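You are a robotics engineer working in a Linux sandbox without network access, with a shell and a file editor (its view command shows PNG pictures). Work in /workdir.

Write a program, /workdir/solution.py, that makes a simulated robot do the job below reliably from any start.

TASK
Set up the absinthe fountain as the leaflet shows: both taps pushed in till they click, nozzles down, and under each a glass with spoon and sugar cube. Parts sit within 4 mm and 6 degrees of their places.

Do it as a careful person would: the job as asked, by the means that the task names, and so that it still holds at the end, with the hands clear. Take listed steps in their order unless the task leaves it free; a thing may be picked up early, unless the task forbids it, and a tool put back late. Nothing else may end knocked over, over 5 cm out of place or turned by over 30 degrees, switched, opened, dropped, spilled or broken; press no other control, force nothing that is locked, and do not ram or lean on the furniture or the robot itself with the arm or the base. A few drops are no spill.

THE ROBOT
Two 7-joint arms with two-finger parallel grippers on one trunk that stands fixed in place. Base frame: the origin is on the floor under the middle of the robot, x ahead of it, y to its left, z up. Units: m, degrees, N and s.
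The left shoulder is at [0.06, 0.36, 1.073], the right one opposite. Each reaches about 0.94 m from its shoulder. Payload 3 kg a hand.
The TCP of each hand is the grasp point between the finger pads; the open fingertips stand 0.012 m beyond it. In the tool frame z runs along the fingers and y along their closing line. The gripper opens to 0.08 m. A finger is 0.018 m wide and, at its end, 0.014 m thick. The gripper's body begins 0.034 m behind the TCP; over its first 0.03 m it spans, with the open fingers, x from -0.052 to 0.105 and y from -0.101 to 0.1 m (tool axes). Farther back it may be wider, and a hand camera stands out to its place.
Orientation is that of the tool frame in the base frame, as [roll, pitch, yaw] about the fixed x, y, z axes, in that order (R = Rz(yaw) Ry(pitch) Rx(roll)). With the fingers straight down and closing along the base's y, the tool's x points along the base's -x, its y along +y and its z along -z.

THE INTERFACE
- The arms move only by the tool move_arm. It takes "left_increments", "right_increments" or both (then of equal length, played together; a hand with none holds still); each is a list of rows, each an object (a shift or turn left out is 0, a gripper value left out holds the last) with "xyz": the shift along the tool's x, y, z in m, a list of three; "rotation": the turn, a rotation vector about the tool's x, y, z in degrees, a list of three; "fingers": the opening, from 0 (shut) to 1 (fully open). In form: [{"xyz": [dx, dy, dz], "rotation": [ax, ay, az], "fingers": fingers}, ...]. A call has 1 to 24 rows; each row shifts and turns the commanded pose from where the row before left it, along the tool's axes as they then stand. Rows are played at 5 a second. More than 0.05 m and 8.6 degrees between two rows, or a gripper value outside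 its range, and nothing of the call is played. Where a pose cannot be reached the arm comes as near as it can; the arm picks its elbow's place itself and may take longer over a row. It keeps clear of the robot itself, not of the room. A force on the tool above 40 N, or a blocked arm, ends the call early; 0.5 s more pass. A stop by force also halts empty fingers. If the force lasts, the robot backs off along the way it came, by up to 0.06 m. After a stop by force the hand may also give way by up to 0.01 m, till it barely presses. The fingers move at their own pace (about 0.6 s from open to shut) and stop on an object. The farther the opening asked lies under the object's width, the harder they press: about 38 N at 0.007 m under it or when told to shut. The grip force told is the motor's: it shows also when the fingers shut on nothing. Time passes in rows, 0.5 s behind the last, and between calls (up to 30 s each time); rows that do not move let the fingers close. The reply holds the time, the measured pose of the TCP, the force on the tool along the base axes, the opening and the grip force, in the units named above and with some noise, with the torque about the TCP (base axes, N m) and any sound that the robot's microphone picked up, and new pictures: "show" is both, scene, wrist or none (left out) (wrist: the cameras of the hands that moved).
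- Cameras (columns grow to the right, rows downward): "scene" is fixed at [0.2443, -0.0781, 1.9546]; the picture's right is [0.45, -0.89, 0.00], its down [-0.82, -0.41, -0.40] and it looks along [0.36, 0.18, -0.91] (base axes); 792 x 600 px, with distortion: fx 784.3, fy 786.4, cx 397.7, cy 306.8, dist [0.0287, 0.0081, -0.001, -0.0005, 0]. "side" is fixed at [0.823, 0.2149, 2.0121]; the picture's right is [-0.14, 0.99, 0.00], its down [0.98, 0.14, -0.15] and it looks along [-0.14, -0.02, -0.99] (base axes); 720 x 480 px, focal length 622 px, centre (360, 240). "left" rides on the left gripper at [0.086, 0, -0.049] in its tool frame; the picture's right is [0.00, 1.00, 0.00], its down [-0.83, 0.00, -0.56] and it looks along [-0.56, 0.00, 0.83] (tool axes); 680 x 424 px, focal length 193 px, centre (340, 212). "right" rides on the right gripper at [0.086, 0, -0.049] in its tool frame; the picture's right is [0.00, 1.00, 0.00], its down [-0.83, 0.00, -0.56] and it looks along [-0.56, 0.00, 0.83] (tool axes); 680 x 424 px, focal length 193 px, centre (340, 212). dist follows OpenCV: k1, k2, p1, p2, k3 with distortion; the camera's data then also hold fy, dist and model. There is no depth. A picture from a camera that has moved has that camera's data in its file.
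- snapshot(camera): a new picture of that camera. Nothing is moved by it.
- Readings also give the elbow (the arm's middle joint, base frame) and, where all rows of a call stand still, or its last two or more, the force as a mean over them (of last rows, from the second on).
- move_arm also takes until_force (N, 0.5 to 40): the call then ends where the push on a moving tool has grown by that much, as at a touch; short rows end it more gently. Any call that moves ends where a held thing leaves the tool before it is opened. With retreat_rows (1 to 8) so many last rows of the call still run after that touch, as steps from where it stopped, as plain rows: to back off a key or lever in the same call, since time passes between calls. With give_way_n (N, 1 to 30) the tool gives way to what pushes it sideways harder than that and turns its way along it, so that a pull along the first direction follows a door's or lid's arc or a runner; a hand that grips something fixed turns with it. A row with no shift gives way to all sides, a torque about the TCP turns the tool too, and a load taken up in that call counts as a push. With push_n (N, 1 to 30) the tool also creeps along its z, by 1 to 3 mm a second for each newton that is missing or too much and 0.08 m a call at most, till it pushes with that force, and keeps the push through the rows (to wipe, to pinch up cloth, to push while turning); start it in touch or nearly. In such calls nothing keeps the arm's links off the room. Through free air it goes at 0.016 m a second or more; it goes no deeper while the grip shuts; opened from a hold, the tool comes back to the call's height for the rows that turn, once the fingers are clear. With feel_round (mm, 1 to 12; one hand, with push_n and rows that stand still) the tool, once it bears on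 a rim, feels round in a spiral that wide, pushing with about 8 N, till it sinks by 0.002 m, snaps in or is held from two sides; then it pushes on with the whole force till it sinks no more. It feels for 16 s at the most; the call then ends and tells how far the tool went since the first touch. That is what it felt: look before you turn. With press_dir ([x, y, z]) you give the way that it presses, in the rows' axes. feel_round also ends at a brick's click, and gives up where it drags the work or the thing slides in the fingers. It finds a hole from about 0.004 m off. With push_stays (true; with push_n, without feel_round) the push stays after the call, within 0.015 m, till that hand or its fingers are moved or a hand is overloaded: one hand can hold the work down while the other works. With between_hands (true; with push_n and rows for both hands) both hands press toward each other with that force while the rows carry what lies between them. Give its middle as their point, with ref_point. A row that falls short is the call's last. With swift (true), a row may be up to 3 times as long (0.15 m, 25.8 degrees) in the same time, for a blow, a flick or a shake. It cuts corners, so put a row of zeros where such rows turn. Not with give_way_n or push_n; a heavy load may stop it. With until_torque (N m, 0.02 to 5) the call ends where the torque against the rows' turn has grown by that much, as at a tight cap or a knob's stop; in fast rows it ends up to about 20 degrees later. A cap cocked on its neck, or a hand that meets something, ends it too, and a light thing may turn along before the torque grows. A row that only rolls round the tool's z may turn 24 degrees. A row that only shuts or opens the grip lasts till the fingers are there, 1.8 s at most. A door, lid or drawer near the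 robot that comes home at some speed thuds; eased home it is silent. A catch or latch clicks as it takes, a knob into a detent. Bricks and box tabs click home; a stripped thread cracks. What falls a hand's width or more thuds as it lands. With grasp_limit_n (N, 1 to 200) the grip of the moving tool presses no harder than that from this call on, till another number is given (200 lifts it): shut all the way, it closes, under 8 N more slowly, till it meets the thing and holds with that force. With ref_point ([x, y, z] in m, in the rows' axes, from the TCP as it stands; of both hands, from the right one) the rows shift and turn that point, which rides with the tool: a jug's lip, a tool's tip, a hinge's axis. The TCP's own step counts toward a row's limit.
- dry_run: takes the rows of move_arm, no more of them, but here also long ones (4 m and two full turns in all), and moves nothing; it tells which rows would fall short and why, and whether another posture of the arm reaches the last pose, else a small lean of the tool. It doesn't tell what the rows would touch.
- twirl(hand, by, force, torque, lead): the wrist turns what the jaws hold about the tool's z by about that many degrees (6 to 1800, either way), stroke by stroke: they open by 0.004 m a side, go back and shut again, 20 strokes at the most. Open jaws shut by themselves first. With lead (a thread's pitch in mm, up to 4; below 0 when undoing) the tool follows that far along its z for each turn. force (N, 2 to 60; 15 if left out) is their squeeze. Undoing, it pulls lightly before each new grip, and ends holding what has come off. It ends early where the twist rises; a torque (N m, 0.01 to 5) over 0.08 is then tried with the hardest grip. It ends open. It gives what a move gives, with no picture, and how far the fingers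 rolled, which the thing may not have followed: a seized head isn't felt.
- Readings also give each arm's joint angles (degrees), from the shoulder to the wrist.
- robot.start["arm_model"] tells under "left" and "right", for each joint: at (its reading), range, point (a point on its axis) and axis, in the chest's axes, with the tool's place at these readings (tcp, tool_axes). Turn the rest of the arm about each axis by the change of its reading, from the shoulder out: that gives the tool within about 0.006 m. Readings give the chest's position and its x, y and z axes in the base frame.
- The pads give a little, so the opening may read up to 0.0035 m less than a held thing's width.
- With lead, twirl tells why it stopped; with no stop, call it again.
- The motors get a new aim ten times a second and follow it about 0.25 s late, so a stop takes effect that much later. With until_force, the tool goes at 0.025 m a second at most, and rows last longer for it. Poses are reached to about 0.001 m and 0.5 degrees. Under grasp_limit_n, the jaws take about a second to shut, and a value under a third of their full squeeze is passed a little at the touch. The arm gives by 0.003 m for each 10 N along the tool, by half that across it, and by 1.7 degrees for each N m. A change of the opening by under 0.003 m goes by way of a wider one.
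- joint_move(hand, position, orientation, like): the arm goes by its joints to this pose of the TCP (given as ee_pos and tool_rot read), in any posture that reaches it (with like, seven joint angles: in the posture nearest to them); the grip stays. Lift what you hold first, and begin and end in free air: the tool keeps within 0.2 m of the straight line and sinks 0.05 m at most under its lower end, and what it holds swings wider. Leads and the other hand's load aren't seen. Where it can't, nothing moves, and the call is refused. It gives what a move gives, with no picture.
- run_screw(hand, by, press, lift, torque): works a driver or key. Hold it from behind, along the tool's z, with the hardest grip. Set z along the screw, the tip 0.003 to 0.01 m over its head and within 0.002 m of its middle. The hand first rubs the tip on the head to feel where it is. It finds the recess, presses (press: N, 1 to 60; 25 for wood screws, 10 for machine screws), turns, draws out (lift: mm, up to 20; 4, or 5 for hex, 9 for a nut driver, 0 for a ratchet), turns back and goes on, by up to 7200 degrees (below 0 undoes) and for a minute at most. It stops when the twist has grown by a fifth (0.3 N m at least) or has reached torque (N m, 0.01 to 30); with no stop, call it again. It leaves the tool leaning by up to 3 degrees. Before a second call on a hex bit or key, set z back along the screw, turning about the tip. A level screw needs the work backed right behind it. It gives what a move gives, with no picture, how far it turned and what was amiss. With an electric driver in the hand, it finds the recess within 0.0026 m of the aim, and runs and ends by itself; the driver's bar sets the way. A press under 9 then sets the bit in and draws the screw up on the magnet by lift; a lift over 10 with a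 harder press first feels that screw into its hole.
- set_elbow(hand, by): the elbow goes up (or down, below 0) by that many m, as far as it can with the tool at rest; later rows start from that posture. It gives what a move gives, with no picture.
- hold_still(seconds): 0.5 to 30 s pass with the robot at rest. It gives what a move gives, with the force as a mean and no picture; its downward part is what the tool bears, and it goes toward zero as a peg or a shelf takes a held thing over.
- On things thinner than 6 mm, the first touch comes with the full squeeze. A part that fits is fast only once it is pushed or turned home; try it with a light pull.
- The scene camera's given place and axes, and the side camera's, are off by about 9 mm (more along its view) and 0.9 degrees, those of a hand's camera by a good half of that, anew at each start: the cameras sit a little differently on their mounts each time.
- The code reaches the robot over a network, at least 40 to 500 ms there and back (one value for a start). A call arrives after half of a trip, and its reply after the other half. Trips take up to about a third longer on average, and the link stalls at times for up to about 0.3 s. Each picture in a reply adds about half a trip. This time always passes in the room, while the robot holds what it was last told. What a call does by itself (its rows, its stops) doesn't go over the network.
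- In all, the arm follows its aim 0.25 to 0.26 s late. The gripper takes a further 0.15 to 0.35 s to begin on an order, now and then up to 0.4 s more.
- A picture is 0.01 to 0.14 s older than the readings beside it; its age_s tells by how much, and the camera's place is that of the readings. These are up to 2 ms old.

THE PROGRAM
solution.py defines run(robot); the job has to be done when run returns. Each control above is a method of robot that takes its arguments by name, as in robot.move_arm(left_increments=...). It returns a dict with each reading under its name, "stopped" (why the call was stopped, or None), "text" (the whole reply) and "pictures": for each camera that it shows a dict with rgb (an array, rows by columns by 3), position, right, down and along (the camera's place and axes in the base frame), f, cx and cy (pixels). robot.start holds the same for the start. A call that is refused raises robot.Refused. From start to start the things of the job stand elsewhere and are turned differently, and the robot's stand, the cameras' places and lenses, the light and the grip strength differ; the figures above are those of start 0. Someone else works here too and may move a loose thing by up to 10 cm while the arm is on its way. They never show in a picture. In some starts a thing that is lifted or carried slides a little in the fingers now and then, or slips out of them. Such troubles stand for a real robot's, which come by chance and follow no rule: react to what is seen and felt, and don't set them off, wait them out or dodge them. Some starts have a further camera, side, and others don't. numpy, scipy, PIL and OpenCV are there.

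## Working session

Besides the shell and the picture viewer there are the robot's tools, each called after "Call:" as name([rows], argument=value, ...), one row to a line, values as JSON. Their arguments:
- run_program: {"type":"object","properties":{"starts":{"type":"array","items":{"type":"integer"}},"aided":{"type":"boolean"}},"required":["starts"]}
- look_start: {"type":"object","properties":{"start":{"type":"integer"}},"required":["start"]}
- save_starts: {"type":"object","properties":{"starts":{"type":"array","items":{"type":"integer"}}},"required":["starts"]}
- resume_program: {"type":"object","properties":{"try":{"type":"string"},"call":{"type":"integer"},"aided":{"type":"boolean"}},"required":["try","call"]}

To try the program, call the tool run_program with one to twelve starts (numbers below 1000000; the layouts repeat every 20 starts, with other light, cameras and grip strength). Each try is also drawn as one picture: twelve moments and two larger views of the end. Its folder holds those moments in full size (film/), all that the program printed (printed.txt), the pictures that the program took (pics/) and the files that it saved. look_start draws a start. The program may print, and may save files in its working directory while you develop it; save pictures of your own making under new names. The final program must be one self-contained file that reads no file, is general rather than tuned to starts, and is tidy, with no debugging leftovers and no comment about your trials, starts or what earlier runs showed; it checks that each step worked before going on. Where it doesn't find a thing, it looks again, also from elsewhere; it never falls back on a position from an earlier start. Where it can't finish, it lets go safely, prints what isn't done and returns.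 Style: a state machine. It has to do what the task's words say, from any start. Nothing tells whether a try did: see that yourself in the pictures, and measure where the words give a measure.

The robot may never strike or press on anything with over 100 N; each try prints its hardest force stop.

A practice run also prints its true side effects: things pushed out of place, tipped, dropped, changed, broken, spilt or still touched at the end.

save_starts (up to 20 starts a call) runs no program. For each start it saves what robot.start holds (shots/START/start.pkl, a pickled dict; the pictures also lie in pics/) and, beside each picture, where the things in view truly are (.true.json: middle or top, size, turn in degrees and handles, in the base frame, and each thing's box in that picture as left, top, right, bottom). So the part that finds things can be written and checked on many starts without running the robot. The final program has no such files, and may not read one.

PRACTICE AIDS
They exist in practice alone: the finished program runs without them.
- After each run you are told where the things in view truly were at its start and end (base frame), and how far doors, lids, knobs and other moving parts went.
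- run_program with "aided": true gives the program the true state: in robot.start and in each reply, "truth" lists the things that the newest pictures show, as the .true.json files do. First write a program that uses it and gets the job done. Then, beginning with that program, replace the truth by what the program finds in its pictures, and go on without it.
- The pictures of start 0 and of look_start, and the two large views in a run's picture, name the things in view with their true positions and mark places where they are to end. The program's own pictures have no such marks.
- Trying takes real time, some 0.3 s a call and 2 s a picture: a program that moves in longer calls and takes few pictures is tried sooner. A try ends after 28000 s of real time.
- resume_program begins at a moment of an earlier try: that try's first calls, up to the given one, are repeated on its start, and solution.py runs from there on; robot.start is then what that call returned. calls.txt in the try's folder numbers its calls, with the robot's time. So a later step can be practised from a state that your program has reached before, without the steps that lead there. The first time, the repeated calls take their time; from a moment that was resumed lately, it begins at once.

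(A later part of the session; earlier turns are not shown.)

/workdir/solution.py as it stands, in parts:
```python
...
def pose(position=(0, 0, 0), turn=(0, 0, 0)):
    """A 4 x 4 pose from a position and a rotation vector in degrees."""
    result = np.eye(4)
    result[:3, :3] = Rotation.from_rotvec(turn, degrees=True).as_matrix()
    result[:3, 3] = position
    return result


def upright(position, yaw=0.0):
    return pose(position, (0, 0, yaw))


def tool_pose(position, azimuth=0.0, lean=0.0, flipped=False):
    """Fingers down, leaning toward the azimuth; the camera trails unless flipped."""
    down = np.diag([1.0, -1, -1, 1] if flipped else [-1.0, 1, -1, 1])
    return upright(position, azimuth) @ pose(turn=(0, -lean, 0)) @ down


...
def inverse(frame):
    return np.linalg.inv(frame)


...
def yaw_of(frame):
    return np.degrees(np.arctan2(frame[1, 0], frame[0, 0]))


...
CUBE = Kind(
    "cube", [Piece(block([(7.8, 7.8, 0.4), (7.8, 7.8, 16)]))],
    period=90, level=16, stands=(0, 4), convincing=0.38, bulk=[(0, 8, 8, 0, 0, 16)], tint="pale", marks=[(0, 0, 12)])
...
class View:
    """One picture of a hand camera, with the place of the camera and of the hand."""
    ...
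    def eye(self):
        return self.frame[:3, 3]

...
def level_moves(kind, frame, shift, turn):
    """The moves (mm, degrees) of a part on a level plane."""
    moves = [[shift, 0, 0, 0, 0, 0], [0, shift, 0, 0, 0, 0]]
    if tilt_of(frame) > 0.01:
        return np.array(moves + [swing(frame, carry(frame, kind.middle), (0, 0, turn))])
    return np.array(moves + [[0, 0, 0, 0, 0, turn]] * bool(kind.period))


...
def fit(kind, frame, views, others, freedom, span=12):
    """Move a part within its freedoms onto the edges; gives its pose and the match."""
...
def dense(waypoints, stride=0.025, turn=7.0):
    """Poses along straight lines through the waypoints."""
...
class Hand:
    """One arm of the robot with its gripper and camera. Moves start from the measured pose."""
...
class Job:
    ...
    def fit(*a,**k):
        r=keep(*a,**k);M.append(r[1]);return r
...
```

```bash
cd /workdir; for d in runs/031_*; do echo "$d $(stat -c %y $d/trace.txt | cut -c12-19) $(stat -c %s $d/printed.txt) $(tail -1 $d/trace.txt | cut -c1-100)"; done; grep -h "^cpu" runs/030*/trace.txt
```

```text
runs/031_start88 07:13:31 0    survey 0
runs/031_start89 07:13:53 0    survey 0
runs/031_start90 07:13:06 0    survey 0
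runs/031_start91 07:13:29 0    survey 0
runs/031_start92 07:13:29 0    survey 0
runs/031_start93 07:13:58 0    survey 0
runs/031_start94 07:13:29 0    survey 0
runs/031_start95 07:13:52 0    survey 0
runs/031_start96 07:13:54 0    survey 0
runs/031_start97 07:13:06 0    survey 0
runs/031_start98 07:13:06 0    survey 0
runs/031_start99 07:13:06 0    survey 0
cpu 245.067813355 calls 710 wall 2271.339284181595 MB 401 t 1457.1
cpu 195.371670903 calls 194 wall 894.5471894741058 MB 407 t 349.9
cpu 230.863917509 calls 584 wall 1775.19655585289 MB 398 t 973.5
cpu 214.427587271 calls 609 wall 1919.294333934784 MB 405 t 1034.1
cpu 157.594934951 calls 642 wall 1865.343024969101 MB 400 t 991.8
cpu 159.460580562 calls 584 wall 1725.7546010017395 MB 402 t 1009.1
cpu 195.791248608 calls 667 wall 2013.915598154068 MB 408 t 1107.6
cpu 180.298210755 calls 802 wall 2430.6833820343018 MB 406 t 1419.0
```

Call:
run_program(starts=[108,109,110,111,112,113,114,115])

```text
start 108: the program ran to its end; ended at 897 s after 563 calls; force stops 0; side effects: none; picture: runs/032_start108/film.png
truly, at the start (base frame, m): fountain base middle [0.737, 0.109, 0.76], turned -93.0 degrees; fountain stem middle [0.698, 0.301, 0.812], turned -178.0 degrees; fountain globe middle [0.794, 0.368, 0.807], turned -92.0 degrees; ice basket middle [0.75, 0.513, 0.778], turned 24.0 degrees; fountain lid middle [0.674, 0.38, 0.761], turned 179.0 degrees; absinthe glass middle [0.89, -0.257, 0.789], turned 56.0 degrees; absinthe spoon middle [0.619, -0.098, 0.758], turned 179.0 degrees; sugar cube middle [0.77, -0.275, 0.748], turned 31.0 degrees; absinthe glass middle [0.908, -0.147, 0.789], turned 53.0 degrees; absinthe spoon middle [0.617, -0.164, 0.758], turned 179.0 degrees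; sugar cube middle [0.77, -0.127, 0.748], turned -53.0 degrees; fountain tap middle [0.577, 0.214, 0.776], turned -98.0 degrees; fountain tap middle [0.564, 0.115, 0.776], turned -98.0 degrees; spoon rest middle [0.629, -0.132, 0.748], turned -91.0 degrees; sugar dish middle [0.66, -0.235, 0.744], turned 0.0 degrees; tap block middle [0.571, 0.165, 0.753], turned -98.0 degrees
truly, at the end (base frame, m): fountain base middle [0.737, 0.109, 0.76], turned -93.0 degrees; fountain stem middle [0.738, 0.109, 0.828], turned 87.0 degrees; fountain globe middle [0.738, 0.109, 0.948], turned -93.0 degrees; ice basket middle [0.737, 0.109, 0.989], turned 21.0 degrees; fountain lid middle [0.737, 0.108, 1.041], turned 176.0 degrees; absinthe glass middle [0.732, 0.014, 0.805], turned 67.0 degrees; absinthe spoon middle [0.714, 0.207, 0.856], turned 177.0 degrees; sugar cube middle [0.743, 0.205, 0.865], turned -93.0 degrees; absinthe glass middle [0.744, 0.205, 0.805], turned 50.0 degrees; absinthe spoon middle [0.704, 0.013, 0.856], turned 177.0 degrees; sugar cube middle [0.733, 0.011, 0.865], turned -3.0 degrees; fountain tap middle [0.742, 0.188, 0.939], turned 177.0 degrees; fountain tap middle [0.733, 0.03, 0.939], turned -3.0 degrees; tap block middle [0.571, 0.165, 0.753], turned -98.0 degrees; sugar dish middle [0.66, -0.235, 0.744], turned 0.0 degrees
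truly, parts that move: back bar lamp switch rocker turns from -7 (shut) to 7 (open) degrees: 7 at the start, 7 to 7 on the way, 7 at the end
The fountain is set up.

start 109: the program ran to its end; ended at 888 s after 568 calls; force stops 0; side effects: none; picture: runs/032_start109/film.png
truly, at the start (base frame, m): fountain base middle [0.754, 0.16, 0.76], turned -99.0 degrees; fountain stem middle [0.606, 0.469, 0.812], turned -55.0 degrees; fountain globe middle [0.794, 0.418, 0.807], turned -124.0 degrees; ice basket middle [0.722, 0.557, 0.778], turned -48.0 degrees; fountain lid middle [0.846, 0.576, 0.761], turned 133.0 degrees; absinthe glass middle [0.801, -0.078, 0.789], turned -111.0 degrees; absinthe spoon middle [0.667, -0.068, 0.758], turned 176.0 degrees; sugar cube middle [0.86, -0.222, 0.748], turned 71.0 degrees; absinthe glass middle [0.797, -0.186, 0.789], turned -108.0 degrees; absinthe spoon middle [0.662, -0.134, 0.758], turned 176.0 degrees; sugar cube middle [0.763, -0.327, 0.748], turned -122.0 degrees; fountain tap middle [0.587, 0.169, 0.776], turned -82.0 degrees; fountain tap middle [0.601, 0.069, 0.776], turned -82.0 degrees; tap block middle [0.594, 0.119, 0.753], turned -82.0 degrees; spoon rest middle [0.676, -0.102, 0.748], turned -94.0 degrees; sugar dish middle [0.66, -0.235, 0.744], turned 0.0 degrees
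truly, at the end (base frame, m): fountain base middle [0.754, 0.16, 0.76], turned -99.0 degrees; fountain stem middle [0.754, 0.16, 0.828], turned -99.0 degrees; fountain globe middle [0.754, 0.16, 0.948], turned -97.0 degrees; ice basket middle [0.754, 0.16, 0.989], turned -40.0 degrees; fountain lid middle [0.754, 0.16, 1.041], turned 142.0 degrees; absinthe glass middle [0.77, 0.254, 0.805], turned -135.0 degrees; absinthe spoon middle [0.742, 0.259, 0.856], turned 171.0 degrees; sugar cube middle [0.738, 0.065, 0.865], turned 81.0 degrees; absinthe glass middle [0.737, 0.066, 0.805], turned -103.0 degrees; absinthe spoon middle [0.709, 0.07, 0.856], turned 171.0 degrees; sugar cube middle [0.77, 0.255, 0.865], turned -99.0 degrees; fountain tap middle [0.764, 0.239, 0.939], turned 173.0 degrees; fountain tap middle [0.744, 0.081, 0.939], turned -7.0 degrees; back bar lamp switch rocker middle [0.57, 0.635, 1.193], turned to 7.0 degrees (shut -7.0, open 7.0); tap block middle [0.594, 0.119, 0.753], turned -82.0 degrees; sugar dish middle [0.66, -0.235, 0.744], turned 0.0 degrees
truly, parts that move: back bar lamp switch rocker turns from -7 (shut) to 7 (open) degrees: 7 at the start, 7 to 7 on the way, 7 at the end
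The fountain is set up.

start 110: the program ran to its end; ended at 918 s after 570 calls; force stops 0; side effects: none; picture: runs/032_start110/film.png
truly, at the start (base frame, m): fountain base middle [0.79, 0.219, 0.76], turned -86.0 degrees; fountain stem middle [0.806, 0.579, 0.812], turned -18.0 degrees; fountain globe middle [0.818, 0.474, 0.807], turned -86.0 degrees; ice basket middle [0.666, 0.378, 0.778], turned 2.0 degrees; fountain lid middle [0.703, 0.597, 0.761], turned -141.0 degrees; absinthe glass middle [0.786, -0.003, 0.789], turned -72.0 degrees; absinthe spoon middle [0.64, 0.019, 0.758], turned -178.0 degrees; sugar cube middle [0.708, -0.215, 0.748], turned -121.0 degrees; absinthe glass middle [0.804, -0.097, 0.789], turned -111.0 degrees; absinthe spoon middle [0.643, -0.047, 0.758], turned -178.0 degrees; sugar cube middle [0.539, 0.056, 0.748], turned -31.0 degrees; fountain tap middle [0.652, 0.199, 0.776], turned -106.0 degrees; fountain tap middle [0.624, 0.103, 0.776], turned -106.0 degrees; tap block middle [0.638, 0.151, 0.753], turned -106.0 degrees; spoon rest middle [0.652, -0.014, 0.748], turned -88.0 degrees; sugar dish middle [0.66, -0.135, 0.744], turned 0.0 degrees
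truly, at the end (base frame, m): fountain base middle [0.79, 0.219, 0.76], turned -96.0 degrees; fountain stem middle [0.79, 0.219, 0.828], turned -96.0 degrees; fountain globe middle [0.79, 0.22, 0.948], turned -97.0 degrees; ice basket middle [0.79, 0.219, 0.989], turned -5.0 degrees; fountain lid middle [0.791, 0.218, 1.041], turned -149.0 degrees; absinthe glass middle [0.8, 0.316, 0.805], turned -78.0 degrees; absinthe spoon middle [0.772, 0.319, 0.856], turned 175.0 degrees; sugar cube middle [0.781, 0.122, 0.865], turned -95.0 degrees; absinthe glass middle [0.781, 0.123, 0.805], turned -117.0 degrees; absinthe spoon middle [0.753, 0.125, 0.856], turned 174.0 degrees; sugar cube middle [0.803, 0.315, 0.865], turned -96.0 degrees; fountain tap middle [0.799, 0.299, 0.939], turned 173.0 degrees; fountain tap middle [0.781, 0.141, 0.939], turned -7.0 degrees; tap block middle [0.638, 0.151, 0.753], turned -106.0 degrees
The fountain is set up.

start 111: the program ran to its end; ended at 978 s after 624 calls; force stops 0; side effects: none; picture: runs/032_start111/film.png
truly, at the start (base frame, m): fountain base middle [0.789, 0.187, 0.76], turned -76.0 degrees; fountain stem middle [0.59, 0.552, 0.812], turned -137.0 degrees; fountain globe middle [0.83, 0.458, 0.807], turned 98.0 degrees; ice basket middle [0.691, 0.47, 0.778], turned -16.0 degrees; fountain lid middle [0.721, 0.563, 0.761], turned -1.0 degrees; absinthe glass middle [0.791, -0.058, 0.789], turned -146.0 degrees; absinthe spoon middle [0.601, 0.089, 0.758], turned 154.0 degrees; sugar cube middle [0.826, -0.139, 0.748], turned -38.0 degrees; absinthe glass middle [0.789, -0.233, 0.789], turned -89.0 degrees; absinthe spoon middle [0.572, 0.029, 0.758], turned 154.0 degrees;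 sugar cube middle [0.632, -0.081, 0.748], turned -88.0 degrees; fountain tap middle [0.621, 0.304, 0.776], turned -86.0 degrees; fountain tap middle [0.628, 0.204, 0.776], turned -86.0 degrees; spoon rest middle [0.596, 0.054, 0.748], turned -116.0 degrees; sugar dish middle [0.66, -0.185, 0.744], turned 0.0 degrees; back bar lamp switch rocker middle [0.57, 0.685, 1.193], turned to 7.0 degrees (shut -7.0, open 7.0)
truly, at the end (base frame, m): fountain base middle [0.775, 0.188, 0.76], turned -96.0 degrees; fountain stem middle [0.776, 0.188, 0.828], turned -96.0 degrees; fountain globe middle [0.775, 0.188, 0.948], turned 84.0 degrees; ice basket middle [0.775, 0.187, 0.989], turned -22.0 degrees; fountain lid middle [0.775, 0.188, 1.041], turned -4.0 degrees; absinthe glass middle [0.785, 0.283, 0.805], turned -152.0 degrees; absinthe spoon middle [0.758, 0.287, 0.856], turned 174.0 degrees; sugar cube middle [0.764, 0.091, 0.865], turned -6.0 degrees; absinthe glass middle [0.766, 0.093, 0.805], turned -96.0 degrees; absinthe spoon middle [0.737, 0.093, 0.856], turned 174.0 degrees; sugar cube middle [0.786, 0.282, 0.865], turned -170.0 degrees; fountain tap middle [0.784, 0.267, 0.939], turned 174.0 degrees; fountain tap middle [0.767, 0.109, 0.939], turned -6.0 degrees; tap block middle [0.624, 0.254, 0.753], turned -86.0 degrees; back bar lamp switch rocker middle [0.57, 0.685, 1.193], turned to 7.0 degrees (shut -7.0, open 7.0); sugar dish middle [0.66, -0.185, 0.744], turned 0.0 degrees
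truly, parts that move: back bar lamp switch rocker turns from -7 (shut) to 7 (open) degrees: 7 at the start, 7 to 7 on the way, 7 at the end
Setback in GRIP: the glass is not in the fingers.
The glass is no longer where it was.
Setback in CARRY: the left hand did not get through (stopped in row 21 (left hand): the held thing left the tool; the commanded pose is now the measured one).
The fountain is set up.

start 112: the program ran to its end; ended at 1136 s after 728 calls; force stops 0; side effects: none; picture: runs/032_start112/film.png
truly, at the start (base frame, m): fountain base middle [0.792, 0.253, 0.76], turned -88.0 degrees; fountain stem middle [0.676, 0.589, 0.812], turned 17.0 degrees; fountain globe middle [0.647, 0.405, 0.807], turned 9.0 degrees; ice basket middle [0.556, 0.559, 0.778], turned -53.0 degrees; fountain lid middle [0.805, 0.501, 0.761], turned 2.0 degrees; absinthe glass middle [0.816, 0.038, 0.789], turned -117.0 degrees; absinthe spoon middle [0.644, 0.011, 0.758], turned -171.0 degrees; sugar cube middle [0.551, 0.166, 0.748], turned -115.0 degrees; absinthe glass middle [0.898, -0.147, 0.789], turned -70.0 degrees; absinthe spoon middle [0.654, -0.054, 0.758], turned -171.0 degrees; sugar cube middle [0.661, 0.076, 0.748], turned 105.0 degrees; fountain tap middle [0.64, 0.266, 0.776], turned -85.0 degrees; fountain tap middle [0.648, 0.167, 0.776], turned -85.0 degrees; spoon rest middle [0.66, -0.02, 0.748], turned -81.0 degrees; sugar dish middle [0.66, -0.135, 0.744], turned 0.0 degrees; tap block middle [0.645, 0.217, 0.753], turned -85.0 degrees
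truly, at the end (base frame, m): fountain base middle [0.791, 0.282, 0.76], turned -96.0 degrees; fountain stem middle [0.791, 0.282, 0.828], turned 84.0 degrees; fountain globe middle [0.791, 0.282, 0.948], turned 84.0 degrees; ice basket middle [0.792, 0.282, 0.989], turned -59.0 degrees; fountain lid middle [0.792, 0.282, 1.041], turned -4.0 degrees; absinthe glass middle [0.802, 0.377, 0.805], turned -123.0 degrees; absinthe spoon middle [0.772, 0.381, 0.856], turned 174.0 degrees; sugar cube middle [0.802, 0.378, 0.865], turned 174.0 degrees; absinthe glass middle [0.781, 0.185, 0.805], turned -61.0 degrees; absinthe spoon middle [0.752, 0.189, 0.856], turned 174.0 degrees; sugar cube middle [0.78, 0.186, 0.865], turned 174.0 degrees; fountain tap middle [0.799, 0.361, 0.939], turned 174.0 degrees; fountain tap middle [0.783, 0.203, 0.939], turned -6.0 degrees; tap block middle [0.645, 0.217, 0.753], turned -85.0 degrees; back bar lamp switch rocker middle [0.57, 0.735, 1.193], turned to 7.0 degrees (shut -7.0, open 7.0)
truly, parts that move: back bar lamp switch rocker turns from -7 (shut) to 7 (open) degrees: 7 at the start, 7 to 7 on the way, 7 at the end
The right glass does not sit true.
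The right glass does not sit true.
The right spoon does not sit true.
Setback in CARRY: the left hand did not get through (stopped in row 4 (left hand): the held thing left the tool; the commanded pose is now the measured one).
The fountain is set up.

start 113: the program ran to its end; ended at 871 s after 515 calls; force stops 0; side effects: none; picture: runs/032_start113/film.png
truly, at the start (base frame, m): fountain base middle [0.73, 0.193, 0.76], turned -94.0 degrees; fountain stem middle [0.573, 0.463, 0.812], turned 112.0 degrees; fountain globe middle [0.766, 0.479, 0.807], turned 65.0 degrees; ice basket middle [0.576, 0.349, 0.778], turned -27.0 degrees; fountain lid middle [0.751, 0.615, 0.761], turned 146.0 degrees; absinthe glass middle [0.8, -0.022, 0.789], turned 121.0 degrees; absinthe spoon middle [0.633, -0.012, 0.758], turned 171.0 degrees; sugar cube middle [0.83, -0.152, 0.748], turned -59.0 degrees; absinthe glass middle [0.926, -0.123, 0.789], turned 81.0 degrees; absinthe spoon middle [0.623, -0.078, 0.758], turned 171.0 degrees; sugar cube middle [0.668, -0.27, 0.748], turned -170.0 degrees; fountain tap middle [0.567, 0.205, 0.776], turned -88.0 degrees; fountain tap middle [0.571, 0.105, 0.776], turned -88.0 degrees; spoon rest middle [0.639, -0.047, 0.748], turned -99.0 degrees; sugar dish middle [0.66, -0.185, 0.744], turned 0.0 degrees; tap block middle [0.569, 0.155, 0.753], turned -88.0 degrees
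truly, at the end (base frame, m): fountain base middle [0.73, 0.193, 0.76], turned -94.0 degrees; fountain stem middle [0.73, 0.193, 0.828], turned 86.0 degrees; fountain globe middle [0.73, 0.192, 0.948], turned 86.0 degrees; ice basket middle [0.73, 0.192, 0.989], turned -30.0 degrees; fountain lid middle [0.73, 0.192, 1.041], turned 144.0 degrees; absinthe glass middle [0.735, 0.287, 0.805], turned 104.0 degrees; absinthe spoon middle [0.707, 0.291, 0.856], turned 177.0 degrees; sugar cube middle [0.726, 0.096, 0.865], turned -3.0 degrees; absinthe glass middle [0.724, 0.098, 0.805], turned 107.0 degrees; absinthe spoon middle [0.696, 0.1, 0.856], turned 177.0 degrees; sugar cube middle [0.736, 0.29, 0.865], turned 177.0 degrees; fountain tap middle [0.735, 0.272, 0.939], turned 176.0 degrees; fountain tap middle [0.724, 0.113, 0.939], turned -4.0 degrees; tap block middle [0.569, 0.155, 0.753], turned -88.0 degrees; back bar lamp switch rocker middle [0.57, 0.685, 1.193], turned to 7.0 degrees (shut -7.0, open 7.0); sugar dish middle [0.66, -0.185, 0.744], turned 0.0 degrees
truly, parts that move: back bar lamp switch rocker turns from -7 (shut) to 7 (open) degrees: 7 at the start, 7 to 7 on the way, 7 at the end
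The fountain is set up.

start 114: the program ran to its end; ended at 1305 s after 712 calls; force stops 0; side effects: none; picture: runs/032_start114/film.png
truly, at the start (base frame, m): fountain base middle [0.76, 0.172, 0.76], turned -83.0 degrees; fountain stem middle [0.586, 0.361, 0.812], turned 106.0 degrees; fountain globe middle [0.795, 0.409, 0.807], turned 174.0 degrees; ice basket middle [0.574, 0.518, 0.778], turned -90.0 degrees; fountain lid middle [0.792, 0.571, 0.761], turned 158.0 degrees; absinthe glass middle [0.787, -0.048, 0.789], turned 167.0 degrees; absinthe spoon middle [0.649, -0.027, 0.758], turned -180.0 degrees; sugar cube middle [0.67, -0.244, 0.748], turned -7.0 degrees; absinthe glass middle [0.847, -0.154, 0.789], turned 30.0 degrees; absinthe spoon middle [0.649, -0.093, 0.758], turned -180.0 degrees; sugar cube middle [0.544, -0.054, 0.748], turned -114.0 degrees; fountain tap middle [0.618, 0.258, 0.776], turned -98.0 degrees; fountain tap middle [0.604, 0.159, 0.776], turned -98.0 degrees; tap block middle [0.612, 0.208, 0.753], turned -98.0 degrees; spoon rest middle [0.66, -0.06, 0.748], turned -90.0 degrees; sugar dish middle [0.66, -0.185, 0.744], turned 0.0 degrees
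truly, at the end (base frame, m): fountain base middle [0.76, 0.172, 0.76], turned -90.0 degrees; fountain stem middle [0.761, 0.172, 0.828], turned 90.0 degrees; fountain globe middle [0.761, 0.173, 0.948], turned 90.0 degrees; ice basket middle [0.761, 0.172, 0.989], turned -90.0 degrees; fountain lid middle [0.761, 0.172, 1.041], turned 158.0 degrees; absinthe glass middle [0.761, 0.268, 0.805], turned -178.0 degrees; absinthe spoon middle [0.732, 0.269, 0.856], turned 180.0 degrees; sugar cube middle [0.758, 0.074, 0.865], turned 0.0 degrees; absinthe glass middle [0.76, 0.076, 0.805], turned 30.0 degrees; absinthe spoon middle [0.73, 0.076, 0.856], turned 180.0 degrees; sugar cube middle [0.76, 0.267, 0.865], turned -180.0 degrees; fountain tap middle [0.761, 0.252, 0.939], turned -180.0 degrees; fountain tap middle [0.761, 0.093, 0.939], turned 0.0 degrees; tap block middle [0.611, 0.208, 0.753], turned -98.0 degrees; back bar lamp switch rocker middle [0.57, 0.685, 1.193], turned to 7.0 degrees (shut -7.0, open 7.0); sugar dish middle [0.66, -0.185, 0.744], turned 0.0 degrees
truly, parts that move: back bar lamp switch rocker turns from -7 (shut) to 7 (open) degrees: 7 at the start, 7 to 7 on the way, 7 at the end
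The globe does not sit true.
The glass is no longer where it was.
The right spoon does not sit true.
Setback in CARRY: the left hand did not get through (stopped in row 24 (left hand): the held thing left the tool; the commanded pose is now the measured one).
The fountain is set up.

start 115: the program ran to its end; ended at 1097 s after 638 calls; force stops 0; side effects: none; picture: runs/032_start115/film.png
truly, at the start (base frame, m): fountain base middle [0.81, 0.212, 0.76], turned -90.0 degrees; fountain stem middle [0.589, 0.473, 0.812], turned 11.0 degrees; fountain globe middle [0.73, 0.471, 0.807], turned 21.0 degrees; ice basket middle [0.589, 0.573, 0.778], turned -71.0 degrees; fountain lid middle [0.751, 0.674, 0.761], turned 169.0 degrees; absinthe glass middle [0.779, -0.023, 0.789], turned 2.0 degrees; absinthe spoon middle [0.623, 0.019, 0.758], turned -167.0 degrees; sugar cube middle [0.891, -0.093, 0.748], turned -122.0 degrees; absinthe glass middle [0.833, -0.167, 0.789], turned 150.0 degrees; absinthe spoon middle [0.638, -0.045, 0.758], turned -167.0 degrees; sugar cube middle [0.698, 0.138, 0.748], turned 4.0 degrees; fountain tap middle [0.604, 0.346, 0.776], turned -72.0 degrees; fountain tap middle [0.635, 0.251, 0.776], turned -72.0 degrees; spoon rest middle [0.642, -0.01, 0.748], turned -77.0 degrees; sugar dish middle [0.66, -0.135, 0.744], turned 0.0 degrees; tap block middle [0.62, 0.299, 0.753], turned -72.0 degrees
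truly, at the end (base frame, m): fountain base middle [0.794, 0.272, 0.76], turned -96.0 degrees; fountain stem middle [0.794, 0.272, 0.828], turned 84.0 degrees; fountain globe middle [0.794, 0.271, 0.948], turned 86.0 degrees; ice basket middle [0.794, 0.271, 0.989], turned -75.0 degrees; fountain lid middle [0.794, 0.271, 1.041], turned 136.0 degrees; absinthe glass middle [0.805, 0.368, 0.805], turned -3.0 degrees; absinthe spoon middle [0.776, 0.371, 0.856], turned 174.0 degrees; sugar cube middle [0.805, 0.368, 0.865], turned 174.0 degrees; absinthe glass middle [0.786, 0.175, 0.805], turned 159.0 degrees; absinthe spoon middle [0.756, 0.179, 0.856], turned 174.0 degrees; sugar cube middle [0.786, 0.176, 0.865], turned 85.0 degrees; fountain tap middle [0.8, 0.351, 0.939], turned 176.0 degrees; fountain tap middle [0.789, 0.192, 0.939], turned -4.0 degrees; tap block middle [0.619, 0.298, 0.753], turned -72.0 degrees
The right cube does not sit true.
The fountain is set up.
```

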